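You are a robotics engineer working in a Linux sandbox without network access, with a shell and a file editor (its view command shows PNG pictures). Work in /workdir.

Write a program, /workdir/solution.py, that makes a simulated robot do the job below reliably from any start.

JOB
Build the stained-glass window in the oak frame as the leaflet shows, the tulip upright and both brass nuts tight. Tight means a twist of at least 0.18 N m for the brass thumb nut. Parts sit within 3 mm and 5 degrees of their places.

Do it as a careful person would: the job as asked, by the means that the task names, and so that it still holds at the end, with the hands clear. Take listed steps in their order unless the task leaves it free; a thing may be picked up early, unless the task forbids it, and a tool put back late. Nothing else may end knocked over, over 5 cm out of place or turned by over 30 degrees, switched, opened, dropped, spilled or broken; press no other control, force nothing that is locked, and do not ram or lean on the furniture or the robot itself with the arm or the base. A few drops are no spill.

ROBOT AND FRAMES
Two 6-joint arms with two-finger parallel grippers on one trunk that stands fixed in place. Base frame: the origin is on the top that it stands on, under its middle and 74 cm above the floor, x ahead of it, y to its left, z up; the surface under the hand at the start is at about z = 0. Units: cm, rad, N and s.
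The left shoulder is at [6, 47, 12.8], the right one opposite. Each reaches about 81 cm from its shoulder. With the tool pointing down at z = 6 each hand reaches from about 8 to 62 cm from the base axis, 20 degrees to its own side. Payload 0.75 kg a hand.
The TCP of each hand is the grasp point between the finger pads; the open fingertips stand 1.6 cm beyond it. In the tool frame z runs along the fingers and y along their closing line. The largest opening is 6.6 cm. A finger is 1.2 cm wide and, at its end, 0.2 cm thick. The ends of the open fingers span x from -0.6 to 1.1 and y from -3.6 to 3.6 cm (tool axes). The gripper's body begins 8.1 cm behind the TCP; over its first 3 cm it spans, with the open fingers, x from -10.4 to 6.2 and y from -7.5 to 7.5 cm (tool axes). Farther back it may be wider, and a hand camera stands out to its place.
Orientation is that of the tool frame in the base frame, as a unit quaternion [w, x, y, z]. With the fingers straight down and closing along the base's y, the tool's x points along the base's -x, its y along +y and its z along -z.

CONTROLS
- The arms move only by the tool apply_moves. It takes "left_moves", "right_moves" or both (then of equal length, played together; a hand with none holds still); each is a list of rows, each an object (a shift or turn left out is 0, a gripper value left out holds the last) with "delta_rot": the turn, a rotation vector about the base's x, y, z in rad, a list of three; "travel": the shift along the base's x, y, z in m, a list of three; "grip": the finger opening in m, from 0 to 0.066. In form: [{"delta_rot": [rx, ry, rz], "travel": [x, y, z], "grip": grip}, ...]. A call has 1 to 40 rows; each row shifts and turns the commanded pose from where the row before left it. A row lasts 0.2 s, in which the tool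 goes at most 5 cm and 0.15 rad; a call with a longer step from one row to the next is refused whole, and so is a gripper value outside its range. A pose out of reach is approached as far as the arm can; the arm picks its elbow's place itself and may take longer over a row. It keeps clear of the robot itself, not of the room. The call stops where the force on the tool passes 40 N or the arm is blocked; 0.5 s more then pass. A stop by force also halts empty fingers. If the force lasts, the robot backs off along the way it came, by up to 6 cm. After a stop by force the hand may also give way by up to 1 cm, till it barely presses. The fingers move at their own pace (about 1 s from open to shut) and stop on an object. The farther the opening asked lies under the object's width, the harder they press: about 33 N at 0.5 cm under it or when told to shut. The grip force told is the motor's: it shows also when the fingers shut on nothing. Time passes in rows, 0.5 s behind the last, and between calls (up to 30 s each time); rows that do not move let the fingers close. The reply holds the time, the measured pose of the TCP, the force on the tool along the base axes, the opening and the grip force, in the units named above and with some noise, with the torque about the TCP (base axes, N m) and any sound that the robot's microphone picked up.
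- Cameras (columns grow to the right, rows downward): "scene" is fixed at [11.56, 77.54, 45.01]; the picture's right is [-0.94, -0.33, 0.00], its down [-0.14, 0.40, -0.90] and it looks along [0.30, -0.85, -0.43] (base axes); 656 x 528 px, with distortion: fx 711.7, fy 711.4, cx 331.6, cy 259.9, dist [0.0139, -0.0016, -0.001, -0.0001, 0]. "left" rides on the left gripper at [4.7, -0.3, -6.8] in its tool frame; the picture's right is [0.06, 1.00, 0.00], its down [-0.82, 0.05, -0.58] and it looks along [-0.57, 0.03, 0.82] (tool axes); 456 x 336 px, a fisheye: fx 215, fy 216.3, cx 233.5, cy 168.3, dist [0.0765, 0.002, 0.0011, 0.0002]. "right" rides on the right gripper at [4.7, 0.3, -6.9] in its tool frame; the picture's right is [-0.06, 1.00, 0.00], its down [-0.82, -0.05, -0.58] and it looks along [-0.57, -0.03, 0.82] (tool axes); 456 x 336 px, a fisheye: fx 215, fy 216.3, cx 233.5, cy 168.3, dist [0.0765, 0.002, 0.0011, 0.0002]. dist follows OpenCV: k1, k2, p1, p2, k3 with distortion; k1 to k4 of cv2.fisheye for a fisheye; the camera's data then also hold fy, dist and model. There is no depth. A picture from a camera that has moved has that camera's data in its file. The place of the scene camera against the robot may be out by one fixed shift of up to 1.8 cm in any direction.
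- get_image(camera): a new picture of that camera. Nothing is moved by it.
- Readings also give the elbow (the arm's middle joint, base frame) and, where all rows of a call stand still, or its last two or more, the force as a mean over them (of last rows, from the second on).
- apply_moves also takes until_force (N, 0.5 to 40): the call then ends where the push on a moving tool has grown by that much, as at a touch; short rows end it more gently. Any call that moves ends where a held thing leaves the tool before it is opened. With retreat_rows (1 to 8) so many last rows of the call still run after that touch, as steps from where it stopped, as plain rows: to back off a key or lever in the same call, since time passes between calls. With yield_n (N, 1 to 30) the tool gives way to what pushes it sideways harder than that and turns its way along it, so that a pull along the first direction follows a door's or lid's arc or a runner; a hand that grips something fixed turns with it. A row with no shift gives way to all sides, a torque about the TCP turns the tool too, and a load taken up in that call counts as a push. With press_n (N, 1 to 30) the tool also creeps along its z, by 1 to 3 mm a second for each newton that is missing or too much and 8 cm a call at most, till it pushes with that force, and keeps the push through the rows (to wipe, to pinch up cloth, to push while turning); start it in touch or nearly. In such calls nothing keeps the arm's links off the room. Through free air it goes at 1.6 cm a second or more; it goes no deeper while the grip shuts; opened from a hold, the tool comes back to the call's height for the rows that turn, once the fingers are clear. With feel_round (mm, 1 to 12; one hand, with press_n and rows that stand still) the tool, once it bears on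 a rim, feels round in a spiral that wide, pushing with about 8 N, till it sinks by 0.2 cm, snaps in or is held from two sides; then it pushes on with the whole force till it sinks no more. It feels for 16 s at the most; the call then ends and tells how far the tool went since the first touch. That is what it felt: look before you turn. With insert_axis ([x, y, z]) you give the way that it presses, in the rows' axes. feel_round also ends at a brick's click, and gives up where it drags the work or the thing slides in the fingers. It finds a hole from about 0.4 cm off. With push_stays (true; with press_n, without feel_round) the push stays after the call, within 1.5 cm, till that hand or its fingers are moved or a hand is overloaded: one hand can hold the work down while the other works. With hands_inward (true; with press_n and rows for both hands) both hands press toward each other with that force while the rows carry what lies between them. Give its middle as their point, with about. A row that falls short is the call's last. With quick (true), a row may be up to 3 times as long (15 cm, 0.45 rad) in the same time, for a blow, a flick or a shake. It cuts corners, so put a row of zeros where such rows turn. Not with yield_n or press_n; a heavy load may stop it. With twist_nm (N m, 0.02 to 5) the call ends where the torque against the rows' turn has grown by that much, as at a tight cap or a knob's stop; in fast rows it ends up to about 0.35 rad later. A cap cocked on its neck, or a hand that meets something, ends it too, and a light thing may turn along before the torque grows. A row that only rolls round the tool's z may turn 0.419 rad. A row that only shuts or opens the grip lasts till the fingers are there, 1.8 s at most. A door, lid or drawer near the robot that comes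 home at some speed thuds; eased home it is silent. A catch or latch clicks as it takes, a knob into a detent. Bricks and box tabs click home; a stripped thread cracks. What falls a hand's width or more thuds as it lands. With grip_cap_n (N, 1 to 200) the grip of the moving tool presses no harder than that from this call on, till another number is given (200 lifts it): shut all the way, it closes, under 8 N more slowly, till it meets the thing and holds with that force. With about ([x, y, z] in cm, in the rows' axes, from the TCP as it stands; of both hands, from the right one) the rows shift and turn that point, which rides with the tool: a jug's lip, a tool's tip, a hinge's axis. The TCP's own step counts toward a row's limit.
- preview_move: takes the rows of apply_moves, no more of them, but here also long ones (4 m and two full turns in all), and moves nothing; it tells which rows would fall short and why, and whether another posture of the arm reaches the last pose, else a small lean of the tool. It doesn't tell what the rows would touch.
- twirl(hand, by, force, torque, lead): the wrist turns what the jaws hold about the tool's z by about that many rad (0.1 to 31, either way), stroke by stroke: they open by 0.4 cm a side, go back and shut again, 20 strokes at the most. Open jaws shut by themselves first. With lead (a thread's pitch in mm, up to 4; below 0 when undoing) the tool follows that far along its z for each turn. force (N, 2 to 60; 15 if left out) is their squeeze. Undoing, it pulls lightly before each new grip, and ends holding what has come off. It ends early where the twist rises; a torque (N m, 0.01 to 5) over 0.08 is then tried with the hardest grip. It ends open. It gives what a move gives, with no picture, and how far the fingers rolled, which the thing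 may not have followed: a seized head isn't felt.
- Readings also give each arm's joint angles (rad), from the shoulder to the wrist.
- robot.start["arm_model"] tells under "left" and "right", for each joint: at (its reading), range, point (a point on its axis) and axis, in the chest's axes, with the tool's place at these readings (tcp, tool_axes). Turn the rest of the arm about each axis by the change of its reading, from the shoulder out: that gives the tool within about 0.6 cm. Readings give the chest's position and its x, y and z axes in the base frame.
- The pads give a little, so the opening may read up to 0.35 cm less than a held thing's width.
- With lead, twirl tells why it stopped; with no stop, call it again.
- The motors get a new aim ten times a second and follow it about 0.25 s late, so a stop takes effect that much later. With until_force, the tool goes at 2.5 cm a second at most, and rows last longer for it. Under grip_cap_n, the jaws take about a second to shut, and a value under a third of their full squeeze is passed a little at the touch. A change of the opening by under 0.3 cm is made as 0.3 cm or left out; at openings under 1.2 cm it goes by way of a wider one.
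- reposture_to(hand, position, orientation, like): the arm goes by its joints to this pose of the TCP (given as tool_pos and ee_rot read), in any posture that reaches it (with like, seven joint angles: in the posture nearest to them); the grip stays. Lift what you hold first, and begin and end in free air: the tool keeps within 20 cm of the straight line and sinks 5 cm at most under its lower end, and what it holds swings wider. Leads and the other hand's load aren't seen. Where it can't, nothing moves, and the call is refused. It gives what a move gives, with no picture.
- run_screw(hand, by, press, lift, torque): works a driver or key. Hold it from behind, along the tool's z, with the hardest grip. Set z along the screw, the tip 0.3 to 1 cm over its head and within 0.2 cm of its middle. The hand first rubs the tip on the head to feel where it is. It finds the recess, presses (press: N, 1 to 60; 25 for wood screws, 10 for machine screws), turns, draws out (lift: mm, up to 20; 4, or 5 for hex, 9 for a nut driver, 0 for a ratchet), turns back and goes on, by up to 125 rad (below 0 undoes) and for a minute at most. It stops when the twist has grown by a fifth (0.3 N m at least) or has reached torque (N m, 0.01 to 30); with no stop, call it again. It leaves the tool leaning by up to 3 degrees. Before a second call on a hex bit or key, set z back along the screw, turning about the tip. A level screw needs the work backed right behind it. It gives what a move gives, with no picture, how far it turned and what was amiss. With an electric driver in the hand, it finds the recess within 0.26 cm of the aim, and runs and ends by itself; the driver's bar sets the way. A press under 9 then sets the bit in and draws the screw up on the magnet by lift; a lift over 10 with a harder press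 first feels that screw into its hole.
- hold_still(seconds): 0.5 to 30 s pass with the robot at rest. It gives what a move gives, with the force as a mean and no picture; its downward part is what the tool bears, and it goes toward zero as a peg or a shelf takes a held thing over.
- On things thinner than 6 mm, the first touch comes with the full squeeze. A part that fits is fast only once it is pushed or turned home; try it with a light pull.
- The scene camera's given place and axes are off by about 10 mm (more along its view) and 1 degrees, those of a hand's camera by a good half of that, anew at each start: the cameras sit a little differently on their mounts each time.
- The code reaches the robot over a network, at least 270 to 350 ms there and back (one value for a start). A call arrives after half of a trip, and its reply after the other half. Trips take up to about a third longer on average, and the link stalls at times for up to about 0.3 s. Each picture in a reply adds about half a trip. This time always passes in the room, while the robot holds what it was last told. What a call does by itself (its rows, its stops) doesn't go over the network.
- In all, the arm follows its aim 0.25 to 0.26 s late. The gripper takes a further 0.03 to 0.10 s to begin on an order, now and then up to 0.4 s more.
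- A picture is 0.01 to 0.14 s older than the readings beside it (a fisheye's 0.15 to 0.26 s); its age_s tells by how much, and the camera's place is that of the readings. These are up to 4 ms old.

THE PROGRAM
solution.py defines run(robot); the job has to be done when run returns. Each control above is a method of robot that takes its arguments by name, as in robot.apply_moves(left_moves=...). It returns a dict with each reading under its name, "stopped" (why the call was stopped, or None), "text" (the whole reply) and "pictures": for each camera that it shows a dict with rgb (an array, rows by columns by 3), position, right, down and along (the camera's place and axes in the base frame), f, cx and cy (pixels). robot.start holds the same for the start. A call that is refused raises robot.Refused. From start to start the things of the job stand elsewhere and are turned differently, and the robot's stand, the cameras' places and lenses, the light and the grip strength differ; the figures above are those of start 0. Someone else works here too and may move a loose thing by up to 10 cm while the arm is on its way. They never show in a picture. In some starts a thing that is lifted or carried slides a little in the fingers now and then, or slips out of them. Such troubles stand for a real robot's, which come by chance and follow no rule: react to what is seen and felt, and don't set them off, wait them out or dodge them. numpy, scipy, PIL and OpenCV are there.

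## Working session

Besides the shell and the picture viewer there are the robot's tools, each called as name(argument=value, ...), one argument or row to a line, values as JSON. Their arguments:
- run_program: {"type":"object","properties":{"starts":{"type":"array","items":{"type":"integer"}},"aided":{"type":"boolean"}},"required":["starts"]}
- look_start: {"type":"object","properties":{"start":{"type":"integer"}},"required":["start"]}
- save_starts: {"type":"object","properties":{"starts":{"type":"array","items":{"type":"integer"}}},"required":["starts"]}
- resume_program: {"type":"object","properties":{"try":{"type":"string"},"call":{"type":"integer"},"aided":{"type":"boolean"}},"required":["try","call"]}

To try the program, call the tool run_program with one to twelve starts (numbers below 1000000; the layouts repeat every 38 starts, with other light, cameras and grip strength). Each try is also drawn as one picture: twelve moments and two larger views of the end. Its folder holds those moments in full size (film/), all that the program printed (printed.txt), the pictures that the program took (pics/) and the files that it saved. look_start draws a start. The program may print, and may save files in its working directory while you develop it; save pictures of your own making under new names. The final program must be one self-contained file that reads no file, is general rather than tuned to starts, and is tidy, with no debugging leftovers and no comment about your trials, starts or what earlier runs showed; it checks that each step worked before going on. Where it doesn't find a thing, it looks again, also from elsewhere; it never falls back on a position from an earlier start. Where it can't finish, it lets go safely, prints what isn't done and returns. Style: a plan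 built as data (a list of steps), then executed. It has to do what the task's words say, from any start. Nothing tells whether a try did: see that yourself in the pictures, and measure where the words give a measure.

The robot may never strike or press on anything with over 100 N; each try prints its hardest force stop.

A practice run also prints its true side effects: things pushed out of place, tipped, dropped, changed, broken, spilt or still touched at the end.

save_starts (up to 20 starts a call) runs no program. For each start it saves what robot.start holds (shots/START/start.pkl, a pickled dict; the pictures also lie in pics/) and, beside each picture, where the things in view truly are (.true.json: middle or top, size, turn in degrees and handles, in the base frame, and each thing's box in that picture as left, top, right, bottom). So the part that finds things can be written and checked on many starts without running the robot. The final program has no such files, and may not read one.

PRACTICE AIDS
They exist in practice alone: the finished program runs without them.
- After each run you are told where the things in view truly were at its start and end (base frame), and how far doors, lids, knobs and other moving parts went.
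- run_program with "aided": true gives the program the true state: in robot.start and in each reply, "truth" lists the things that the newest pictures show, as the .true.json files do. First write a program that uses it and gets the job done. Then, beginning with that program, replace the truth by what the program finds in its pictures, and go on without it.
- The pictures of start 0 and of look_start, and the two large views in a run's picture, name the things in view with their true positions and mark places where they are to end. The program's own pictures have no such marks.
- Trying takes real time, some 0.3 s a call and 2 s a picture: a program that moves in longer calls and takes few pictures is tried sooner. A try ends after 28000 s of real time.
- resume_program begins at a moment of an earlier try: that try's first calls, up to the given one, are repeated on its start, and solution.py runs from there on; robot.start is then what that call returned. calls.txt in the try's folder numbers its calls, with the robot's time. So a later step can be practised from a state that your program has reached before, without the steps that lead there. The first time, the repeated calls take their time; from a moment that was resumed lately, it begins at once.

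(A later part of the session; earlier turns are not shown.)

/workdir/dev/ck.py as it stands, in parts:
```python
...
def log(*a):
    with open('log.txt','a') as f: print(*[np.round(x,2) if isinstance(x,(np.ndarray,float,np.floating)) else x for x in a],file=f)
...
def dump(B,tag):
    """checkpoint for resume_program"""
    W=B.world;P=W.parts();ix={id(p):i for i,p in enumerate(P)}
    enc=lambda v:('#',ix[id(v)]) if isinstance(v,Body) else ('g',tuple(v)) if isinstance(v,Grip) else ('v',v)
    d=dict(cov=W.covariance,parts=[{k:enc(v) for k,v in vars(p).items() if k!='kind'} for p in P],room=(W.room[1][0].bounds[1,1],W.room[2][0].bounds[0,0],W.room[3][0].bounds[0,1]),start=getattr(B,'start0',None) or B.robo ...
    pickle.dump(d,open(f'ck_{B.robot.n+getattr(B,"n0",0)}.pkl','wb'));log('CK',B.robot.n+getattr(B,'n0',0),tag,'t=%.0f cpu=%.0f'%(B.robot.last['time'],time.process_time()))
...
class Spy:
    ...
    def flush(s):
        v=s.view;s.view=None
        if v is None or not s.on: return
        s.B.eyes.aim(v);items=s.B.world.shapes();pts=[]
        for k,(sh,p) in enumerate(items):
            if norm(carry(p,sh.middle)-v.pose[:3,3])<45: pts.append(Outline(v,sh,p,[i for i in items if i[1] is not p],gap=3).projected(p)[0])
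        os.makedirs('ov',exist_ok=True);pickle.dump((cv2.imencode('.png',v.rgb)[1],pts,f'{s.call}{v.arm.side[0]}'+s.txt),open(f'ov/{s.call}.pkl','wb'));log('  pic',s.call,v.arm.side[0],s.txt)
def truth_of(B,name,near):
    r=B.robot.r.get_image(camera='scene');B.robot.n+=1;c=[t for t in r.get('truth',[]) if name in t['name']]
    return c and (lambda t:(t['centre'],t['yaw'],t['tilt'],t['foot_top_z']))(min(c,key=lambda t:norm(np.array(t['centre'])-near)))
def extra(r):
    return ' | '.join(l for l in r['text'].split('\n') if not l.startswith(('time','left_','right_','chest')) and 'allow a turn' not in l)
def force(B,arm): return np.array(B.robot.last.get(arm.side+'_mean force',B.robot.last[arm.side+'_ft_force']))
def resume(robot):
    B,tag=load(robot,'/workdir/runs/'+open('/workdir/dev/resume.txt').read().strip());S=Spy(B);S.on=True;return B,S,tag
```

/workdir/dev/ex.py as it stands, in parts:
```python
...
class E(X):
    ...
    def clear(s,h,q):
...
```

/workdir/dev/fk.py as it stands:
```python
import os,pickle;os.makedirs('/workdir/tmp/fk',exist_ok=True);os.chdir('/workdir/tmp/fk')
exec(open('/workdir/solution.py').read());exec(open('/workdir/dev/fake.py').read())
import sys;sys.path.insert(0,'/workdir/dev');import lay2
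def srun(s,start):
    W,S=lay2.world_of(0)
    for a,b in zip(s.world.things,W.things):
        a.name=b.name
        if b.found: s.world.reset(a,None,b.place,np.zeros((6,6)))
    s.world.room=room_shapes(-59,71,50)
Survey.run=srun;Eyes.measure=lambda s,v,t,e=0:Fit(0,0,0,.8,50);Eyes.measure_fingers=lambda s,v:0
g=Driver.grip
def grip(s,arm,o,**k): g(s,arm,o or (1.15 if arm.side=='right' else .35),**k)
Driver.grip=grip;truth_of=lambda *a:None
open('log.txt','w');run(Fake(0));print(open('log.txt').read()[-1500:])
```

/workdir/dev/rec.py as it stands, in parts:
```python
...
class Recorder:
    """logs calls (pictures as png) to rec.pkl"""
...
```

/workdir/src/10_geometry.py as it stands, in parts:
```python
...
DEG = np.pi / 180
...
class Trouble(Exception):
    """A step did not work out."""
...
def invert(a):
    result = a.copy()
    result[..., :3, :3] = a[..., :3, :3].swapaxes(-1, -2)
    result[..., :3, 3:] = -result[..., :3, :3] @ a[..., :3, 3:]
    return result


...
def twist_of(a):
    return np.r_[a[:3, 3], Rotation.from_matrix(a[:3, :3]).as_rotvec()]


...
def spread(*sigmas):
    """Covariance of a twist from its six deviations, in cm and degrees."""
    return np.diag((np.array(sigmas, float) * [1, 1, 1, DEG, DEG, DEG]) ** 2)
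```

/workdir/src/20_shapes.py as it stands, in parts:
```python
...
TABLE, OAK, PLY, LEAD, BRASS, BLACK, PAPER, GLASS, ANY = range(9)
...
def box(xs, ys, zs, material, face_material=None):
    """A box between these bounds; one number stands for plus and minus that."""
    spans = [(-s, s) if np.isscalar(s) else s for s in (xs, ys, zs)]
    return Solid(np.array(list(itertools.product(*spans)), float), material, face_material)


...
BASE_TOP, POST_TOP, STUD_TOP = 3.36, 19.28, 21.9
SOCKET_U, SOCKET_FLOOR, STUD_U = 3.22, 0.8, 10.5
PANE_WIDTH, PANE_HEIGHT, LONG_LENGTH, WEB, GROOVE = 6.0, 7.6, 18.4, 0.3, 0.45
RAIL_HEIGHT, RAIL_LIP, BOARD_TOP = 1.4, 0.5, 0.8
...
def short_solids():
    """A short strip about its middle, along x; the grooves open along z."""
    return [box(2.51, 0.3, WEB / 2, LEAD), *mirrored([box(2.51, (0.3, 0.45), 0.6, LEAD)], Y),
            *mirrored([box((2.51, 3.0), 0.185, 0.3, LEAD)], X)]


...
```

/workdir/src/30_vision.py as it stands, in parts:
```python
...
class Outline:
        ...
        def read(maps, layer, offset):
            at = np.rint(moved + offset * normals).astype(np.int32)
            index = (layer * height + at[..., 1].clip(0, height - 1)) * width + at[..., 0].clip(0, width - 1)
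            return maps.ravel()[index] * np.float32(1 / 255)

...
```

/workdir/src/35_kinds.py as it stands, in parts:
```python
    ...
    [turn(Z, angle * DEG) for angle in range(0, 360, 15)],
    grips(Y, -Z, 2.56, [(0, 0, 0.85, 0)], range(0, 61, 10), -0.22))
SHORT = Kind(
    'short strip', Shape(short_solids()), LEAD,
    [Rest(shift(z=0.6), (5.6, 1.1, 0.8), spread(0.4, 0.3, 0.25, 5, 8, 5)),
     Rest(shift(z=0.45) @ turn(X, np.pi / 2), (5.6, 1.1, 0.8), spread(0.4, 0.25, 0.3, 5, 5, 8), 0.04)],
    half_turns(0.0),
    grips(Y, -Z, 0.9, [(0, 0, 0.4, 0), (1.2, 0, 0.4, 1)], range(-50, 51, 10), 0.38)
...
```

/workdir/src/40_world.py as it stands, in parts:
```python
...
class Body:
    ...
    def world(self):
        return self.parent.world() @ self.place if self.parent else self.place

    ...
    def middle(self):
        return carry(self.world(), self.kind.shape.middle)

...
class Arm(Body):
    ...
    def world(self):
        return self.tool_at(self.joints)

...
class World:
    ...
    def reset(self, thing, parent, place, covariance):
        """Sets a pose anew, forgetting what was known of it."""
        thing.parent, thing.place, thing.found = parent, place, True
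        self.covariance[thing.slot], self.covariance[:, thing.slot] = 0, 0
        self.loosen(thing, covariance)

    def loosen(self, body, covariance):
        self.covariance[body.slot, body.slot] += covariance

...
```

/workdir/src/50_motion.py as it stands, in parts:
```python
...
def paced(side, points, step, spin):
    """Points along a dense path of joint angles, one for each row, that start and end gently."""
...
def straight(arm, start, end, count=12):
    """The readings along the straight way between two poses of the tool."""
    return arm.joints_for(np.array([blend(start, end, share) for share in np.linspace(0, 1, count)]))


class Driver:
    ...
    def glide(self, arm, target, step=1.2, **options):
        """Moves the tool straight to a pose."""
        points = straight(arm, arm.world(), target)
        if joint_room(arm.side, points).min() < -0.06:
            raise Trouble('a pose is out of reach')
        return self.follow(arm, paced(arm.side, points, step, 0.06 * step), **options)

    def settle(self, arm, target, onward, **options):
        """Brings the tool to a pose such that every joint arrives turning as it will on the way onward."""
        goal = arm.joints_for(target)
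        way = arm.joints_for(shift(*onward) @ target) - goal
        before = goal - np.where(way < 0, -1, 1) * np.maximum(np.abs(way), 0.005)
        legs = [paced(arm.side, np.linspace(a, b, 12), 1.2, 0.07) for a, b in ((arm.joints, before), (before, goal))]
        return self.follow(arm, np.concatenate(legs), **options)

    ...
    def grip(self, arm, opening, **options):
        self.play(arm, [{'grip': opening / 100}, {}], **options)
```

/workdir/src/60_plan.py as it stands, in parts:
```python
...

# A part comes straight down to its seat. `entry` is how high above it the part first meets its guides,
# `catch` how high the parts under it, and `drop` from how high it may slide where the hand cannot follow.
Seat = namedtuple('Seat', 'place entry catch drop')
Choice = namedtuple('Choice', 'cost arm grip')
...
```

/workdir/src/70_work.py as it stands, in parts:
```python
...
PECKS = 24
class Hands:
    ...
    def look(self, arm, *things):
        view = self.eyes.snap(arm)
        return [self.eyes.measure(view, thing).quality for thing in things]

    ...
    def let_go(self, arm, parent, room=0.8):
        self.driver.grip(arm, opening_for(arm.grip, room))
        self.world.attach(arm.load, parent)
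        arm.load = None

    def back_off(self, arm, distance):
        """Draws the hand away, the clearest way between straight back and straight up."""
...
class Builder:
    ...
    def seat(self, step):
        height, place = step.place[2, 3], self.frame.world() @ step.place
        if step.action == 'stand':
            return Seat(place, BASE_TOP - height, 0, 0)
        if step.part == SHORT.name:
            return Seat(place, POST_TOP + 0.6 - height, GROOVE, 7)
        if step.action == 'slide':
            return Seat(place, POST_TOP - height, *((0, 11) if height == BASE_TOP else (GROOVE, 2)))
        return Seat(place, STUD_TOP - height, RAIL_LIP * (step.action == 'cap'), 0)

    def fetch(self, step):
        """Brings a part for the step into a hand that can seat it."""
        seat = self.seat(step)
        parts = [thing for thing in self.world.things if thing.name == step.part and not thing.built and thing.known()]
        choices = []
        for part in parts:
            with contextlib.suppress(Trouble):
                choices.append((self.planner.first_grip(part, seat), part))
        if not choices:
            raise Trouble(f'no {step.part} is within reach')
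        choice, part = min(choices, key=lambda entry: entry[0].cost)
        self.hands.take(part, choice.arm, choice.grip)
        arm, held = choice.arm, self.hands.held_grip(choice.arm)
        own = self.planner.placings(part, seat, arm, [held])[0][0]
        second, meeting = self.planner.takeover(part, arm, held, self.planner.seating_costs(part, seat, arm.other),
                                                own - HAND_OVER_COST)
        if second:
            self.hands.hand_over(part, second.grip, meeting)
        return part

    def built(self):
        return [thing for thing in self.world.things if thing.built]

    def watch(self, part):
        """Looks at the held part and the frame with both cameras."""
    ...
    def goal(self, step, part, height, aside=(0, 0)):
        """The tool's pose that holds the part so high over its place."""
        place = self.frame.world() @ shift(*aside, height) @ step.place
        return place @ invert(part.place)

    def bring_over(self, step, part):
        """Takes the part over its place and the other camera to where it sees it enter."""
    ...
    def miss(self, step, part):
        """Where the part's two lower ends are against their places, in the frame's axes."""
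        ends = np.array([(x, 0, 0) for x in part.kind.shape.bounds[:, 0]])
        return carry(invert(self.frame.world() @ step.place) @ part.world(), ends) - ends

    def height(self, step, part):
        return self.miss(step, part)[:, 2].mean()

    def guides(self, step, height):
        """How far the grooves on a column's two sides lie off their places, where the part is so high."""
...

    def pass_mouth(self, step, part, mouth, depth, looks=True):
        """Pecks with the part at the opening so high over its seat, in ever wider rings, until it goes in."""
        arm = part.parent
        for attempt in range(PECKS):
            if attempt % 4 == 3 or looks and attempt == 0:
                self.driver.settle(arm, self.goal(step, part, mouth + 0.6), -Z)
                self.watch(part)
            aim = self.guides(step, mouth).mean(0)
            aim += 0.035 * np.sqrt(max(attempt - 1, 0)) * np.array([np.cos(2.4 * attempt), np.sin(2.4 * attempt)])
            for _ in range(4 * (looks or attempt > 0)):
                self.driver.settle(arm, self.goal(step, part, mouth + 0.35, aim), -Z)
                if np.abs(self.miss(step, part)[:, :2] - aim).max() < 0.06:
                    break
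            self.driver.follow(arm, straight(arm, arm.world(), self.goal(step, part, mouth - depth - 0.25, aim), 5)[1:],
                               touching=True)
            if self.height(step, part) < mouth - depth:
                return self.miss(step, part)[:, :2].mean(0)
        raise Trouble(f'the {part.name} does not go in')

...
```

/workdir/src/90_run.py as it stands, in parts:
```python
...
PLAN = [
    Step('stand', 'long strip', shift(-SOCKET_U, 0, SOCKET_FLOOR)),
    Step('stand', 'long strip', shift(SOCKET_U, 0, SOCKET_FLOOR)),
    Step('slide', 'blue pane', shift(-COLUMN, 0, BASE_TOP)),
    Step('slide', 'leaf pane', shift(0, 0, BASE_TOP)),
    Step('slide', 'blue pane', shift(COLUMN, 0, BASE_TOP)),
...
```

```bash
cd /workdir/dev && sed -i 's/^Driver.grip=grip;truth_of=lambda \*a:None/Driver.grip=grip;truth_of=lambda *a:None;Eyes.find=lambda *a,**k:True;_co=Hands.close_on\ndef co(s,t,a,g): s.driver.w=g.width;_co(s,t,a,g)\nHands.close_on=co/; s/(1.15 if arm.side==.right. else .35)/s.w-.05/' fk.py && time python3 fk.py | tail -8
```

```text
    touch 357 0.08 [0.21 0.14] z [2.14 2.16] F [0. 0. 0.]
    move  358 0.13 [0.47 0.36] z [0.9  0.88] F [0. 0. 0.]
    touch 359 -0.02 [0.07 0.06] z [-0.05 -0.01] F [0. 0. 0.]
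  pic 362 r  oa0.80 bl0.80 le0.80 am0.80 tu0.80 am0.80 bl0.80 lo0.80 lo0.80 to0.80 sh0.80 sh0.80 sh0.80
placed [0. 0. 0. 0. 0. 0.] None
CK 363 12 t=900 cpu=31
  pic 363 l  oa0.80 bl0.80 le0.80 am0.80 tu0.80 am0.80 bl0.80 lo0.80 lo0.80 to0.80 sh0.80 sh0.80 sh0.80

real	0m18.298s
user	0m30.175s
sys	0m1.066s
```

run_program(
  starts=[0,2,10,17,29,30],
  aided=true,
)

```text
start 0: the program ran to its end; ended at 1246 s after 470 calls; force stops 0; side effects: none; picture: runs/014_start0/film.png
truly, at the start (base frame, cm): oak frame middle [36.8, -0.4, 11.0], turned -92.0 degrees; long lead strip middle [47.7, -19.9, 10.0], turned -90.0 degrees; long lead strip middle [47.7, -25.8, 10.0], turned -90.0 degrees; short lead strip middle [28.1, 8.2, 0.6], turned 92.0 degrees; short lead strip middle [19.1, -16.3, 0.6], turned -165.0 degrees; short lead strip middle [19.7, -3.6, 0.6], turned 44.0 degrees; blue pane middle [38.2, 26.2, 4.6], turned -79.0 degrees; leaf pane middle [28.3, 33.1, 4.6], turned -79.0 degrees; blue pane middle [20.0, 31.6, 4.6], turned -79.0 degrees; amber pane middle [29.9, 24.7, 4.6], turned -79.0 degrees; tulip pane middle [21.5, 23.1, 4.6], turned -79.0 degrees; amber pane middle [36.7, 34.7, 4.6], turned -79.0 degrees; top rail middle [37.4, -31.0, 1.8], turned 0.0 degrees; brass thumb nut middle [27.7, -39.6, 1.5], turned 78.0 degrees; brass thumb nut middle [14.2, -4.8, 1.5], turned 6.0 degrees; window leaflet middle [57.4, 17.5, 13.3], turned -88.0 degrees
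truly, at the end (base frame, cm): oak frame middle [36.8, -0.4, 11.0], turned -92.0 degrees; long lead strip middle [37.0, 2.9, 10.0], turned -92.0 degrees; long lead strip middle [36.7, -3.6, 10.0], turned -92.0 degrees; short lead strip middle [37.1, 6.1, 11.3], turned 88.0 degrees; short lead strip middle [36.6, -6.8, 11.3], turned -92.0 degrees; short lead strip middle [36.8, -0.4, 11.3], turned 88.0 degrees; blue pane middle [36.6, -6.8, 7.2], turned -92.0 degrees; leaf pane middle [36.8, -0.4, 7.2], turned 88.0 degrees; blue pane middle [37.0, 6.1, 7.2], turned 88.0 degrees; amber pane middle [37.0, 6.0, 15.4], turned -92.0 degrees; tulip pane middle [36.8, -0.4, 15.4], turned -92.0 degrees; amber pane middle [36.6, -6.8, 15.4], turned 88.0 degrees; top rail middle [37.3, -31.1, 1.8], turned 0.0 degrees; brass thumb nut middle [27.7, -39.6, 1.5], turned 78.0 degrees; brass thumb nut middle [14.2, -4.8, 1.5], turned 6.0 degrees; strip board middle [37.3, -25.1, 1.9], turned -90.0 degrees
no top rail is within reach

start 2: the program ran to its end; ended at 1308 s after 505 calls; force stops 0; side effects: wh ll pane4 is still touched; picture: runs/014_start2/film.png
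truly, at the start (base frame, cm): oak frame middle [37.4, 1.0, 11.0], turned 121.0 degrees; long lead strip middle [41.7, -18.6, 10.0], turned -83.0 degrees; long lead strip middle [42.4, -24.5, 10.0], turned -83.0 degrees; short lead strip middle [15.0, -7.7, 0.6], turned -133.0 degrees; short lead strip middle [15.6, 6.6, 0.6], turned -119.0 degrees; short lead strip middle [34.1, -18.9, 1.4], turned -124.0 degrees; blue pane middle [37.7, 21.4, 4.6], turned -89.0 degrees; leaf pane middle [29.0, 29.8, 4.6], turned -89.0 degrees; blue pane middle [20.5, 29.6, 4.6], turned -89.0 degrees; amber pane middle [29.2, 21.2, 4.6], turned -89.0 degrees; tulip pane middle [20.7, 21.1, 4.6], turned -89.0 degrees; amber pane middle [37.5, 30.0, 4.6], turned -89.0 degrees; top rail middle [47.2, -30.9, 1.0], turned -85.0 degrees; brass thumb nut middle [39.4, -39.6, 1.5], turned 128.0 degrees; brass thumb nut middle [14.3, -30.4, 1.5], turned 50.0 degrees; strip board middle [32.1, -25.0, 1.9], turned -83.0 degrees
truly, at the end (base frame, cm): oak frame middle [37.4, 1.0, 11.0], turned 121.0 degrees; long lead strip middle [39.1, -1.8, 10.0], turned -59.0 degrees; long lead strip middle [35.8, 3.7, 10.0], turned -59.0 degrees; short lead strip middle [37.4, 1.0, 11.3], turned -59.0 degrees; short lead strip middle [40.8, -4.6, 11.3], turned -58.0 degrees; short lead strip middle [34.0, 6.5, 11.3], turned 121.0 degrees; blue pane middle [40.7, -4.5, 7.2], turned -58.0 degrees; leaf pane middle [37.4, 1.0, 7.2], turned -59.0 degrees; blue pane middle [34.0, 6.5, 7.2], turned -59.0 degrees; amber pane middle [40.8, -4.6, 15.4], turned -59.0 degrees; tulip pane middle [37.5, 1.0, 15.4], turned -59.0 degrees; amber pane middle [37.3, 30.0, 4.6], turned -89.0 degrees; top rail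 middle [47.2, -30.9, 1.0], turned -85.0 degrees; brass thumb nut middle [39.4, -39.6, 1.5], turned 128.0 degrees; brass thumb nut middle [14.3, -30.4, 1.5], turned 50.0 degrees; strip board middle [32.0, -25.0, 1.9], turned -83.0 degrees
the tulip pane does not go in

start 10: the program ran to its end; ended at 153 s after 47 calls; force stops 0; side effects: wh ll long0 is still touched; picture: runs/014_start10/film.png
truly, at the start (base frame, cm): oak frame middle [31.5, -7.4, 11.0], turned -89.0 degrees; long lead strip middle [42.3, -26.2, 10.0], turned -91.0 degrees; long lead strip middle [42.1, -32.1, 10.0], turned -91.0 degrees; short lead strip middle [18.0, -4.1, 0.6], turned -16.0 degrees; short lead strip middle [20.7, 4.8, 0.6], turned 104.0 degrees; short lead strip middle [15.1, -15.8, 0.6], turned 5.0 degrees; blue pane middle [37.5, 17.0, 4.6], turned -117.0 degrees; leaf pane middle [33.9, 28.5, 4.6], turned -117.0 degrees; blue pane middle [26.4, 32.4, 4.6], turned -117.0 degrees; amber pane middle [30.0, 20.9, 4.6], turned -117.0 degrees; tulip pane middle [22.4, 24.7, 4.6], turned -117.0 degrees; amber pane middle [41.5, 24.6, 4.6], turned -117.0 degrees; top rail middle [28.9, -42.3, 1.0], turned 178.0 degrees; brass thumb nut middle [42.9, 0.3, 1.5], turned -103.0 degrees; brass thumb nut middle [24.5, -26.9, 2.3], turned 34.0 degrees; strip board middle [31.9, -31.2, 1.9], turned -91.0 degrees
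truly, at the end (base frame, cm): oak frame middle [31.5, -7.4, 11.0], turned -89.0 degrees; long lead strip middle [31.5, -10.5, 12.6], turned 92.0 degrees; long lead strip middle [42.1, -32.1, 10.0], turned -91.0 degrees; short lead strip middle [18.0, -4.1, 0.6], turned -16.0 degrees; short lead strip middle [20.7, 4.8, 0.6], turned 104.0 degrees; short lead strip middle [15.1, -15.8, 0.6], turned 5.0 degrees; blue pane middle [37.5, 17.0, 4.6], turned -117.0 degrees; leaf pane middle [33.9, 28.5, 4.6], turned -117.0 degrees; blue pane middle [26.4, 32.4, 4.6], turned -117.0 degrees; amber pane middle [30.0, 20.9, 4.6], turned -117.0 degrees; tulip pane middle [22.4, 24.7, 4.6], turned -117.0 degrees; amber pane middle [41.5, 24.6, 4.6], turned -117.0 degrees; top rail middle [28.9, -42.3, 1.0], turned 178.0 degrees; brass thumb nut middle [42.9, 0.3, 1.5], turned -103.0 degrees; brass thumb nut middle [24.5, -26.9, 2.3], turned 34.0 degrees; window leaflet middle [60.2, 17.2, 13.3], turned -92.0 degrees
the long strip jams

start 17: the program ran to its end; ended at 482 s after 162 calls; force stops 0; side effects: wh ll pane1 is still touched; picture: runs/014_start17/film.png
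truly, at the start (base frame, cm): oak frame middle [35.1, -3.2, 11.0], turned -93.0 degrees; long lead strip middle [48.8, -30.2, 10.0], turned -105.0 degrees; long lead strip middle [47.3, -35.9, 10.0], turned -105.0 degrees; short lead strip middle [26.0, -11.2, 0.6], turned -93.0 degrees; short lead strip middle [25.1, -29.7, 1.4], turned 148.0 degrees; short lead strip middle [19.2, 7.0, 0.6], turned -24.0 degrees; blue pane middle [37.4, 25.0, 4.6], turned -91.0 degrees; leaf pane middle [29.1, 33.7, 4.6], turned -91.0 degrees; blue pane middle [20.6, 33.9, 4.6], turned -91.0 degrees; amber pane middle [28.9, 25.1, 4.6], turned -91.0 degrees; tulip pane middle [20.4, 25.3, 4.6], turned -91.0 degrees; amber pane middle [37.6, 33.6, 4.6], turned -91.0 degrees; top rail middle [34.3, -46.5, 1.4], turned 56.0 degrees; brass thumb nut middle [44.5, -9.5, 1.5], turned 28.0 degrees; brass thumb nut middle [13.2, -20.7, 1.5], turned 137.0 degrees; window leaflet middle [54.8, 15.7, 13.3], turned -93.0 degrees
truly, at the end (base frame, cm): oak frame middle [35.1, -3.2, 11.0], turned -93.0 degrees; long lead strip middle [34.9, -6.4, 10.0], turned -93.0 degrees; long lead strip middle [35.2, 0.0, 10.0], turned 87.0 degrees; short lead strip middle [26.0, -11.2, 0.6], turned -93.0 degrees; short lead strip middle [25.1, -29.6, 1.4], turned 148.0 degrees; short lead strip middle [19.2, 7.0, 0.6], turned -24.0 degrees; blue pane middle [34.7, -9.6, 7.2], turned -93.0 degrees; leaf pane middle [29.0, 33.8, 7.4], turned -91.0 degrees; blue pane middle [20.5, 33.9, 4.6], turned -91.0 degrees; amber pane middle [28.9, 25.1, 4.6], turned -91.0 degrees; tulip pane middle [20.4, 25.3, 4.6], turned -91.0 degrees; amber pane middle [37.6, 33.6, 4.6], turned -91.0 degrees; top rail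 middle [34.3, -46.5, 1.4], turned 56.0 degrees; brass thumb nut middle [44.5, -9.5, 1.5], turned 28.0 degrees; brass thumb nut middle [13.2, -20.7, 1.5], turned 137.0 degrees; pane rack middle [29.0, 29.4, 1.0], turned -91.0 degrees
the leaf pane cannot be seated as it is held

start 29: the program ran to its end; ended at 818 s after 321 calls; force stops 0; side effects: wh ll short1 is still touched; picture: runs/014_start29/film.png
truly, at the start (base frame, cm): oak frame middle [19.9, -4.3, 11.0], turned -118.0 degrees; long lead strip middle [40.9, -24.7, 10.0], turned -90.0 degrees; long lead strip middle [41.0, -30.6, 10.0], turned -90.0 degrees; short lead strip middle [47.2, -37.4, 0.6], turned -114.0 degrees; short lead strip middle [28.5, -30.0, 1.4], turned -161.0 degrees; short lead strip middle [30.4, -44.8, 0.6], turned 65.0 degrees; blue pane middle [31.1, 20.7, 4.6], turned -84.0 degrees; leaf pane middle [21.8, 28.4, 4.6], turned -84.0 degrees; blue pane middle [13.3, 27.6, 4.6], turned -84.0 degrees; amber pane middle [22.6, 19.9, 4.6], turned -84.0 degrees; tulip pane middle [14.2, 19.0, 4.6], turned -84.0 degrees; amber pane middle [30.3, 29.2, 4.6], turned -84.0 degrees; top rail middle [30.7, -35.9, 1.8], turned 0.0 degrees; brass thumb nut middle [38.4, -14.6, 1.5], turned -117.0 degrees; brass thumb nut middle [-0.4, -26.0, 1.5], turned 41.0 degrees; window leaflet middle [50.8, 16.1, 13.3], turned -105.0 degrees
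truly, at the end (base frame, cm): oak frame middle [19.9, -4.3, 11.0], turned -118.0 degrees; long lead strip middle [18.4, -7.1, 10.0], turned 62.0 degrees; long lead strip middle [21.4, -1.5, 10.0], turned 62.0 degrees; short lead strip middle [16.9, -9.9, 11.3], turned 62.0 degrees; short lead strip middle [22.9, 1.2, 19.4], turned 63.0 degrees; short lead strip middle [19.9, -4.3, 11.3], turned 61.0 degrees; blue pane middle [16.9, -9.9, 7.2], turned -119.0 degrees; leaf pane middle [19.9, -4.3, 7.2], turned 62.0 degrees; blue pane middle [22.9, 1.4, 7.2], turned -118.0 degrees; amber pane middle [22.6, 19.9, 4.6], turned -84.0 degrees; tulip pane middle [14.1, 19.0, 4.6], turned -84.0 degrees; amber pane middle [30.2, 29.2, 4.6], turned -84.0 degrees; top rail middle [30.8, -35.8, 1.8], turned 1.0 degrees; brass thumb nut middle [38.4, -14.6, 1.5], turned -117.0 degrees; brass thumb nut middle [-0.4, -26.0, 1.5], turned 41.0 degrees; pane rack middle [22.2, 24.1, 1.0], turned -84.0 degrees
the short strip jams

start 30: the program ran to its end; ended at 153 s after 47 calls; force stops 0; side effects: wh ll long0 is still touched; picture: runs/014_start30/film.png
truly, at the start (base frame, cm): oak frame middle [33.2, 0.6, 11.0], turned 82.0 degrees; long lead strip middle [38.5, -22.9, 10.0], turned -92.0 degrees; long lead strip middle [38.2, -28.8, 10.0], turned -92.0 degrees; short lead strip middle [51.6, -16.3, 0.6], turned -8.0 degrees; short lead strip middle [34.9, -41.5, 0.6], turned 114.0 degrees; short lead strip middle [17.5, -7.2, 0.6], turned -43.0 degrees; blue pane middle [35.0, 26.2, 4.6], turned -71.0 degrees; leaf pane middle [24.2, 31.7, 4.6], turned -71.0 degrees; blue pane middle [16.1, 29.0, 4.6], turned -71.0 degrees; amber pane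 middle [26.9, 23.5, 4.6], turned -71.0 degrees; tulip pane middle [18.8, 20.8, 4.6], turned -71.0 degrees; amber pane middle [32.2, 34.4, 4.6], turned -71.0 degrees; top rail middle [45.9, -32.5, 1.0], turned 109.0 degrees; brass thumb nut middle [44.6, 12.3, 1.5], turned -178.0 degrees; brass thumb nut middle [16.4, -21.7, 2.3], turned 102.0 degrees; strip board middle [28.0, -27.7, 1.9], turned -92.0 degrees
truly, at the end (base frame, cm): oak frame middle [33.2, 0.6, 11.0], turned 82.0 degrees; long lead strip middle [32.9, -2.1, 12.6], turned 82.0 degrees; long lead strip middle [38.2, -28.8, 10.0], turned -92.0 degrees; short lead strip middle [51.6, -16.3, 0.6], turned -8.0 degrees; short lead strip middle [34.9, -41.5, 0.6], turned 114.0 degrees; short lead strip middle [17.5, -7.2, 0.6], turned -43.0 degrees; blue pane middle [35.0, 26.2, 4.6], turned -71.0 degrees; leaf pane middle [24.2, 31.7, 4.6], turned -71.0 degrees; blue pane middle [16.1, 29.0, 4.6], turned -71.0 degrees; amber pane middle [26.9, 23.5, 4.6], turned -71.0 degrees; tulip pane middle [18.8, 20.8, 4.6], turned -71.0 degrees; amber pane middle [32.2, 34.4, 4.6], turned -71.0 degrees; top rail middle [45.9, -32.5, 1.0], turned 109.0 degrees; brass thumb nut middle [44.6, 12.3, 1.5], turned -178.0 degrees; brass thumb nut middle [16.4, -21.7, 2.3], turned 102.0 degrees; window leaflet middle [58.5, 22.0, 13.3], turned -93.0 degrees
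the long strip jams
```

```bash
cd /workdir/runs; for s in 10 30; do echo == $s; grep -v "pic " 014_start$s/log.txt | cut -c1-120; done; echo == 29; grep -v "pic " 014_start29/log.txt | cut -c1-120 | tail -12; echo; grep -h -E "inspect|placed|SOUND|STOP" 014_start{0,2,29}/log.txt | cut -c1-150
```

```text
== 10
CK 25 0 t=82 cpu=16
held long strip right 1.15 [-0.09 -0.   -0.07  0.02  0.   -0.  ]
CK 35 (0, 'held') t=116 cpu=17
over 0.0 True entry 2.56 lean 0.51
CK 38 (0, 'over') t=133 cpu=18
    move  39 0.03 [-0.05 -0.05] z [3.16 3.15] F [6.05 7.93 2.31]
    move  42 0.01 [0.09 0.09] z [2.84 2.85] F [6.23 8.41 2.03]
    move  43 -0.1 [0.01 0.02] z [2.92 2.91] F [6.09 8.   2.18]
    move  44 0.13 [-0.11 -0.11] z [2.89 2.9 ] F [6.26 8.05 1.8 ]
    move  45 -0.04 [-0.06 -0.06] z [3.05 3.04] F [5.2  6.96 2.12]
    touch 46 0.09 [-0.06 -0.06] z [2.26 2.27] F [1.44 1.42 4.01]
    move  47 0.61 [-0.56 -0.57] z [1.48 1.51] F [ 1.32  0.85 20.93]
TROUBLE the long strip jams
== 30
CK 26 0 t=91 cpu=14
held long strip right 0.85 [-0.13 -0.1  -0.12 -0.01 -0.   -0.  ]
CK 37 (0, 'held') t=121 cpu=14
over 0.0 True entry 2.56 lean 14.4
CK 41 (0, 'over') t=142 cpu=15
    move  42 -0.04 [0.1 0.1] z [2.92 2.92] F [ 7.26 10.41  3.04]
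    move  45 0.03 [-0.03 -0.03] z [2.88 2.88] F [ 7.06 10.47  2.6 ]
    touch 46 0.12 [-0.06 -0.06] z [2.27 2.28] F [6.82 9.96 3.63]
    move  47 1.55 [-0.38 -0.38] z [2.17 2.24] F [ 0.25  1.14 17.  ]
TROUBLE the long strip jams
== 29
    touch 311 0.02 [0.02 0.01] z [8.39 8.35] F [  4.46 -13.82   6.34]
    move  312 -0.07 [0.08 0.07] z [9.1 9.1] F [  4.61 -15.97   4.99]
    move  313 0.02 [0.12 0.12] z [9.2  9.23] F [  2.98 -11.01   2.58]
    move  314 0.04 [0.06 0.06] z [9. 9.] F [  4.35 -15.75   4.97]
    touch 315 -0.04 [-0.03 -0.04] z [8.39 8.35] F [  4.17 -13.94   6.56]
    move  316 -0.1 [-0.21 -0.21] z [8.99 8.99] F [  4.57 -16.08   5.05]
    move  317 0.01 [0.21 0.2 ] z [9.15 9.15] F [  4.26 -15.61   5.21]
    move  318 0.08 [-0.07 -0.05] z [9.14 9.12] F [  4.72 -15.64   5.09]
    move  319 0.01 [-0.08 -0.08] z [9.1 9.1] F [  4.72 -16.05   4.86]
    touch 320 -0.04 [-0.15 -0.13] z [8.21 8.21] F [  4.1  -14.13   5.92]
    move  321 -0.08 [-0.13 -0.1 ] z [8.16 7.98] F [ 1.43 -6.47 17.1 ]
TROUBLE the short strip jams

placed [-0.01 -0.    0.05 -0.19 -0.02 -0.23] ([36.7, -3.6, 10.0], -92.0, 0, [0.8, 19.3])
placed [ 0.    0.01  0.03  0.06  0.12 -0.21] ([37.0, 2.9, 10.0], -92.0, 0, [0.8, 19.3])
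  SOUND ['heard: thud']
placed [-0.01 -0.02 -0.09 -0.13  0.05 -0.24] ([36.6, -6.8, 7.2], -92.0, 0, [3.4, 11.0])
placed [ 0.    0.02  0.   -0.08  0.08 -0.32] ([36.8, -0.4, 7.2], 88.0, 0, [3.4, 11.0])
placed [ 0.02  0.04 -0.09  0.09  0.55 -0.22] ([37.0, 6.1, 7.2], 88.0, 0, [3.4, 11.0])
inspect True [19.34 -3.53  0.61] [19.48 -3.7   0.66] [-0.   -0.02  1.  ] ([19.7, -3.6, 0.6], 44.0, 0, [0.0, 1.2])
inspect True [ 18.88 -16.36   0.51] [ 18.89 -16.32   0.56] [-0.01 -0.04  1.  ] ([19.1, -16.3, 0.6], -165.0, 0, [0.0, 1.2])
inspect True [27.74  8.22  0.61] [27.83  8.29  0.58] [0.01 0.   1.  ] ([28.1, 8.2, 0.6], 92.0, 0, [0.0, 1.2])
placed [-0.02 -0.02 -0.02 -6.71 -0.01  0.68] ([36.6, -6.7, 11.3], -92.0, 0, [10.7, 11.9])
placed [-0.   -0.09 -0.02  2.74  0.01 -0.1 ] ([36.8, -0.4, 11.3], 88.0, 0, [10.7, 11.9])
placed [ 0.02  0.01 -0.01  0.1  -0.03  0.13] ([37.0, 6.0, 11.3], 88.0, 0, [10.7, 11.9])
placed [ 0.   -0.02  0.25 -0.07  0.07  0.22] ([36.6, -6.7, 15.4], 88.0, 0, [11.6, 19.2])
placed [-0.02  0.03  0.28 -0.21 -0.32  0.16] ([36.8, -0.4, 15.4], -92.0, 0, [11.6, 19.2])
placed [-0.01  0.    0.27  0.    0.01 -0.41] ([37.0, 6.0, 15.4], -92.0, 0, [11.6, 19.2])
inspect True [ 37.26 -30.96   1.83] [ 35.12 -30.94   1.47] [0.01 0.39 0.92] ([37.3, -31.1, 1.8], 0.0, 0, [0.8, 2.7])
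placed [ 0.01 -0.    0.03  0.4   0.13  0.19] ([39.0, -1.8, 10.0], -59.0, 0, [0.8, 19.3])
placed [-0.    0.    0.04  0.04  0.1   0.16] ([35.7, 3.7, 10.0], -59.0, 0, [0.8, 19.3])
  SOUND ['heard: thud']
placed [-0.    0.   -0.08 -0.02 -0.18 -0.17] ([40.7, -4.5, 7.2], -59.0, 0, [3.4, 11.0])
placed [ 0.07  0.01 -0.67  0.04  1.06 -0.14] ([37.4, 1.0, 7.2], -59.0, 0, [3.4, 11.0])
placed [-0.01  0.02  0.02 -0.22 -0.14  0.14] ([34.0, 6.4, 7.2], -59.0, 0, [3.4, 11.0])
inspect True [15.12 -7.64  0.53] [14.97 -7.64  0.37] [-0.07 -0.01  1.  ] ([15.0, -7.7, 0.6], -133.0, 0, [0.0, 1.2])
inspect True [15.29  6.5   0.64] [15.66  6.72  0.66] [-0.    0.04  1.  ] ([15.6, 6.6, 0.6], -119.0, 0, [0.0, 1.2])
inspect True [ 34.13 -18.72   1.44] [ 34.04 -18.76   1.33] [-0.01  0.01  1.  ] ([34.0, -18.9, 1.4], -124.0, 0, [0.8, 2.0])
placed [ 0.    0.05  0.2  -1.67  0.11  0.58] ([40.7, -4.5, 11.3], -59.0, 0, [10.7, 11.9])
placed [-0.04  0.04  0.39 -3.79  0.23 -0.61] ([37.4, 1.0, 11.3], -59.0, 0, [10.7, 11.9])
placed [-0.   -0.    0.05  3.23  0.09  0.57] ([34.1, 6.5, 11.3], 121.0, 180, [10.7, 11.9])
placed [-0.01  0.03  0.31  0.09 -0.01  0.04] ([40.7, -4.5, 15.4], -59.0, 0, [11.6, 19.2])
placed [-0.02  0.01 -0.   -0.52 -0.07  0.55] ([18.4, -7.1, 10.0], 62.0, 0, [0.8, 19.3])
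placed [-0.01 -0.01  0.   -0.35 -0.01 -0.22] ([21.4, -1.5, 10.0], 61.0, 0, [0.8, 19.3])
  SOUND ['heard: thud']
placed [-0.    0.    0.02  0.06  0.11 -0.09] ([16.9, -9.9, 7.2], -119.0, 0, [3.4, 11.0])
placed [ 0.05  0.04 -0.05 -0.23  0.56 -0.08] ([19.9, -4.2, 7.2], 62.0, 0, [3.4, 11.0])
placed [ 0.03  0.01 -0.2  -0.06  0.57 -0.06] ([22.9, 1.4, 7.2], -118.0, 0, [3.4, 11.0])
inspect True [ 28.95 -30.     1.26] [ 28.89 -29.72   1.58] [-0.    0.98 -0.18] ([28.5, -30.0, 1.4], -160.0, 0, [0.8, 2.0])
inspect True [ 30.74 -44.63   0.8 ] [ 30.73 -44.6    0.69] [ 0.   -0.02  1.  ] ([30.4, -44.8, 0.6], 65.0, 0, [0.0, 1.2])
inspect True [ 47.62 -37.34   0.77] [ 47.56 -37.25   0.82] [-0.   -0.06  1.  ] ([47.2, -37.4, 0.6], -114.0, 0, [0.0, 1.2])
placed [-0.04 -0.05  0.2  -5.95 -0.    0.29] ([16.9, -9.9, 11.3], 62.0, 0, [10.7, 11.9])
placed [ 0.01  0.03  0.04 -0.11 -0.08 -0.8 ] ([19.9, -4.2, 11.3], 61.0, 0, [10.7, 11.9])
```

```bash
cd /workdir/runs && grep -v "pic " 014_start0/log.txt | cut -c1-100 | awk '/^held/{printf "\n%s | ",$0} /^over/{printf "%s | ",$0} /move/{m++} /touch/{printf "T%d ",m;m=0}' | sed 's/\[.*\] | over/| over/'; grep -v "pic " 014_start2/log.txt | cut -c1-100 | awk '/^held/{printf "\n%s | ",$0} /^over/{printf "%s | ",$0} /move/{m++} /touch/{printf "T%d ",m;m=0}'| sed 's/\[.*\] | over/| over/';  grep -v "pic " 014_start29/log.txt | cut -c1-100 | awk '/^held/{printf "\n%s | ",$0} /^over/{printf "%s | ",$0} /move/{m++} /touch/{printf "T%d ",m;m=0}'| sed 's/\[.*\] | over/| over/'; echo; grep -v "pic " 014_start17/log.txt | tail -3 | cut -c1-120
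```

```text
held long strip right 1.16 | over 0.0 True entry 2.56 lean 50.6 | T5 
held long strip right 1.16 | over 0.0 True entry 2.56 lean 50.97 | T4 
held blue pane left 0.31 | over 9.5 False entry 15.92 lean 39.54 | T6 
held leaf pane left 0.31 | over 7.5 True entry 15.92 lean 32.62 | T6 T4 T1 T2 T2 
held blue pane left 0.31 | over 7.5 True entry 15.92 lean 9.95 | T9 
held short strip right 0.78 | over 0.5 False entry 8.77 lean 0.97 | T9 T1 T1 T2 T4 T2 T3 T2 T2 T2 T1 T2 T4 T4 T4 T3 T2 T4 T4 
held short strip left 0.78 | over 2.0 True entry 8.77 lean 20.87 | T8 T4 
held short strip left 0.78 | over 0.5 False entry 8.77 lean 1.69 | T6 
held amber pane left 0.31 | over 1.5 True entry 8.02 lean 39.13 | T6 
held tulip pane left 0.31 | over 1.0 True entry 8.02 lean 29.72 | T8 
held amber pane left 0.31 | over 1.0 True entry 8.02 lean 10.99 | T8 
held long strip right 1.15 | over 0.0 True entry 2.56 lean 49.3 | T5 T3 
held long strip right 1.15 | over 0.0 True entry 2.56 lean 51.09 | T3 T3 T4 
held blue pane left 0.29 | over 9.5 True entry 15.92 lean 40.35 | T3 T4 T4 
held leaf pane left 0.29 | over 3.0 True entry 15.92 lean 20.03 | T8 
held blue pane left 0.29 | over 6.5 True entry 15.92 lean 10.46 | T10 
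held short strip left 0.78 | over 3.5 False entry 8.77 lean 31.22 | T7 T1 
held short strip left 0.78 | over 4.0 True entry 8.77 lean 34.25 | T7 
held short strip left 0.78 | over 3.5 True entry 8.77 lean 0.63 | T7 T2 
held amber pane left 0.29 | over 1.5 True entry 8.02 lean 39.73 | T6 
held tulip pane left 0.29 | over 0.0 True entry 8.02 lean 22.96 | T7 T3 T4 T2 T1 T2 T4 T3 T3 T1 T1 T3 T3 T1 T1 T2 T1 T2 T1 T3 T1 T1 T4 T3 T2 T4 T1 T2 T4 T4 T4 T5 
held long strip right 1.18 | over 0.0 True entry 2.56 lean 50.04 | T5 T2 T4 
held long strip right 1.18 | over 0.0 True entry 2.56 lean 49.33 | T4 
held blue pane left 0.3 | over 9.5 True entry 15.92 lean 39.93 | T3 
held leaf pane left 0.3 | over 8.0 True entry 15.92 lean 19.48 | T8 
held blue pane left 0.3 | over 6.0 False entry 15.92 lean 9.73 | T5 
held short strip right 0.8 | over 3.0 False entry 8.77 lean 8.86 | T9 T1 
held short strip right 0.8 | over 2.0 False entry 8.77 lean 0.91 | T4 T1 T4 T3 T1 T1 T1 T5 T4 T2 
held short strip left 1.12 | over 1.0 False entry 8.77 lean 10.48 | T6 T3 T4 
held leaf pane left 0.29 [-0.03 -0.02  0.02 -0.   -0.01 -0.  ]
CK 162 (3, 'held') t=481 cpu=29
TROUBLE the leaf pane cannot be seated as it is held
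```

```bash
cd /workdir
python3 - <<'EOF'
p='/workdir/src/20_shapes.py';s=open(p).read()
s=s.replace("WEB, GROOVE = 6.0, 7.6, 18.4, 0.3, 0.45","WEB, HEART = 6.0, 7.6, 18.4, 0.3, 0.6")
s=s.replace("box(2.51, 0.3, WEB / 2, LEAD)","box(2.51, 0.3, HEART / 2, LEAD)").replace("box((2.51, 3.0), 0.185, 0.3, LEAD)","box((2.51, 3.0), 0.185, HEART / 2, LEAD)")
open(p,'w').write(s)
p='/workdir/src/90_run.py';s=open(p).read()
s=s.replace("WEB / 2","HEART / 2");open(p,'w').write(s)
p='/workdir/src/35_kinds.py';s=open(p).read()
s=s.replace("range(0, 61, 10), -0.22))","range(0, 61, 10), -0.3))");open(p,'w').write(s)
p='/workdir/src/60_plan.py';s=open(p).read()
s=s.replace('''`entry` is how high above it the part first meets its guides,
# `catch` how high the parts under it, and `drop` from how high it may slide where the hand cannot follow.
Seat = namedtuple('Seat', 'place entry catch drop')''','''`entry` is how high above it the part first meets its
# guides, and `drop` from how high it may slide home where the hand cannot follow it.
Seat = namedtuple('Seat', 'place entry drop')''')
open(p,'w').write(s)
p='/workdir/src/70_work.py';s=open(p).read()
i=s.index("            return Seat(place, BASE_TOP - height, 0, 0)");j=s.index("    def fetch")
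s=s[:i]+'''            return Seat(place, BASE_TOP - height, 0)
        if step.part == SHORT.name:
            return Seat(place, POST_TOP + 0.6 - height, 7)
        if step.action == 'slide':
            return Seat(place, POST_TOP - height, 11 if height == BASE_TOP else 4)
        return Seat(place, STUD_TOP - height, 0)

'''+s[j:]
i=s.index("    def pass_mouth")
s=s[:i]+'''    def plunge(self, step, part, levels, aim):
        """Lowers the part from level to level, and tells whether it followed."""
        arm = part.parent
        for level in levels:
            target = self.goal(step, part, level, aim)
            self.driver.follow(arm, paced(arm.side, straight(arm, arm.world(), target), 0.5, 0.03), touching=True)
            if self.height(step, part) > level + 0.24:
                return False
        return True

    def enter(self, step, part, mouth, levels):
        """Pecks with the part at the opening so high over its seat, in ever wider rings, until it goes in."""
        arm = part.parent
        for attempt in range(PECKS):
            if attempt % 4 == 0:
                self.driver.settle(arm, self.goal(step, part, mouth + 0.6), -Z)
                self.watch(part)
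            aim = self.guides(step, mouth).mean(0)
            aim += 0.035 * np.sqrt(max(attempt - 1, 0)) * np.array([np.cos(2.4 * attempt), np.sin(2.4 * attempt)])
            for _ in range(4):
                self.driver.settle(arm, self.goal(step, part, mouth + 0.35, aim), -Z)
                if np.abs(self.miss(step, part)[:, :2] - aim).max() < 0.07:
                    break
            if self.plunge(step, part, levels, aim):
                return aim
            self.driver.glide(arm, self.goal(step, part, mouth + 0.8, aim), 0.8)
        raise Trouble(f'the {part.name} does not go in')

    def lower(self, step, part, height, aim):
        """Lowers the part in its guides, a little at a time."""
        arm, top = part.parent, self.height(step, part)
        for level in np.linspace(top, height, int(abs(top - height) / 2.0) + 2)[1:]:
            self.driver.glide(arm, self.goal(step, part, level, aim), 0.8)
            if self.height(step, part) > level + 0.45:
                raise Trouble(f'the {part.name} jams')

    def insert(self, step, part, seat, release):
        deep = 0.3 * (part.kind is SHORT)
        aim = self.enter(step, part, seat.entry, seat.entry - deep - np.array([0.65, 1.2]))
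        self.lower(step, part, max(release, 0.35), aim)
'''
open(p,'w').write(s)
EOF
grep CK runs/014_start0/log.txt | tail -2
cat > dev/h_4.py <<'EOF'
def run(robot):
    robot=Recorder(robot);B,S,k0=resume(robot)
    D=B.driver;f=D.follow;cur={}
    def st(tag): m=B.miss(*cur['sp']);a=cur['a'];log('   ',tag,robot.n,m[:,0].mean(),m[:,1],'z',m[:,2],'F',force(B,a),'M',np.array(robot.last[a.side+'_wrist_torque']),extra(robot.last))
    def follow(arm,j,touching=False,**k):
        r=f(arm,j,touching,**k)
        if cur: st('touch' if touching else 'move ')
        return r
    D.follow=follow
    try:
      for k,step in list(enumerate(PLAN))[k0:13]:
        part=B.fetch(step);arm=part.parent;log('held',step.part,arm.side,arm.opening,twist_of(arm.grip.tool@part.place));dump(B,(k,'held'))
        seat,release=B.bring_over(step,part);log('over',release,B.watching,'entry',seat.entry,'lean',np.arccos(-arm.world()[2,2])/DEG);dump(B,(k,'over'))
        cur.update(sp=(step,part),a=arm)
        if k==12:
            B.enter(step,part,seat.entry,[seat.entry+.1]);dump(B,(k,'on'))
            for d in(.15,.4,.7): B.plunge(step,part,[seat.entry-d],(0,0));B.watch(part);st('seen')
            break
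        B.insert(step,part,seat,release);cur.clear()
        B.hands.let_go(arm,B.frame);B.hands.back_off(arm,5);part.built=True
        B.world.loosen(B.frame,spread(.05,.05,0,0,0,.2))
        B.world.reset(part,B.frame,step.place,spread(.08,.08,.3,2,1,1))
        for a in (arm,arm.other): B.hands.look(a,B.frame,*B.built())
        log('placed',twist_of(invert(step.place)@part.place)*[1,1,1,57.3,57.3,57.3],truth_of(B,step.part.split()[0],part.middle()));dump(B,(k+1))
    except Trouble as e: log('TROUBLE',e);print(e)
    S.flush()
EOF
python3 dev/build.py rec.py ck.py h_4.py
```

```text
CK 447 (10, 'over') t=1192 cpu=56
CK 463 11 t=1220 cpu=57
1951 lines
```

```bash
cd /workdir && echo 014_start0/ck_463.pkl > dev/resume.txt; sed -n 462,465p runs/014_start0/calls.txt
```

```text
462 1221.4 s get_image
463 1222.1 s get_image
464 1229.7 s apply_moves
465 1230.9 s apply_moves
```

resume_program(
  try="014_start0",
  call=463,
  aided=true,
)

```text
start 0: the program ran to its end; ended at 1364 s after 60 calls; force stops 0; side effects: wh ll nut0 is still touched; picture: runs/015_start0/film.png
truly, at the start (base frame, cm): oak frame middle [36.8, -0.4, 11.0], turned -92.0 degrees; long lead strip middle [47.7, -19.9, 10.0], turned -90.0 degrees; long lead strip middle [47.7, -25.8, 10.0], turned -90.0 degrees; short lead strip middle [28.1, 8.2, 0.6], turned 92.0 degrees; short lead strip middle [19.1, -16.3, 0.6], turned -165.0 degrees; short lead strip middle [19.7, -3.6, 0.6], turned 44.0 degrees; blue pane middle [38.2, 26.2, 4.6], turned -79.0 degrees; leaf pane middle [28.3, 33.1, 4.6], turned -79.0 degrees; blue pane middle [20.0, 31.6, 4.6], turned -79.0 degrees; amber pane middle [29.9, 24.7, 4.6], turned -79.0 degrees; tulip pane middle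 [21.5, 23.1, 4.6], turned -79.0 degrees; amber pane middle [36.7, 34.7, 4.6], turned -79.0 degrees; top rail middle [37.4, -31.0, 1.8], turned 0.0 degrees; brass thumb nut middle [27.7, -39.6, 1.5], turned 78.0 degrees; brass thumb nut middle [14.2, -4.8, 1.5], turned 6.0 degrees; window leaflet middle [57.4, 17.5, 13.3], turned -88.0 degrees
truly, at the end (base frame, cm): oak frame middle [36.8, -0.4, 11.0], turned -92.0 degrees; long lead strip middle [36.9, 2.8, 10.0], turned -92.0 degrees; long lead strip middle [36.7, -3.6, 10.0], turned -92.0 degrees; short lead strip middle [37.1, 6.1, 11.3], turned 88.0 degrees; short lead strip middle [36.6, -6.8, 11.3], turned -92.0 degrees; short lead strip middle [36.8, -0.4, 11.3], turned 88.0 degrees; blue pane middle [36.6, -6.8, 7.2], turned -92.0 degrees; leaf pane middle [36.8, -0.4, 7.2], turned 88.0 degrees; blue pane middle [37.0, 6.1, 7.2], turned 88.0 degrees; amber pane middle [37.0, 6.0, 15.4], turned -92.0 degrees; tulip pane middle [36.8, -0.4, 15.4], turned -92.0 degrees; amber pane middle [36.6, -6.8, 15.4], turned 88.0 degrees; top rail middle [36.8, -0.4, 19.8], turned 88.0 degrees; brass thumb nut middle [36.5, -10.8, 22.8], turned -143.0 degrees; brass thumb nut middle [14.2, -4.8, 1.5], turned 6.0 degrees; strip board middle [37.3, -25.1, 1.9], turned -90.0 degrees
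```

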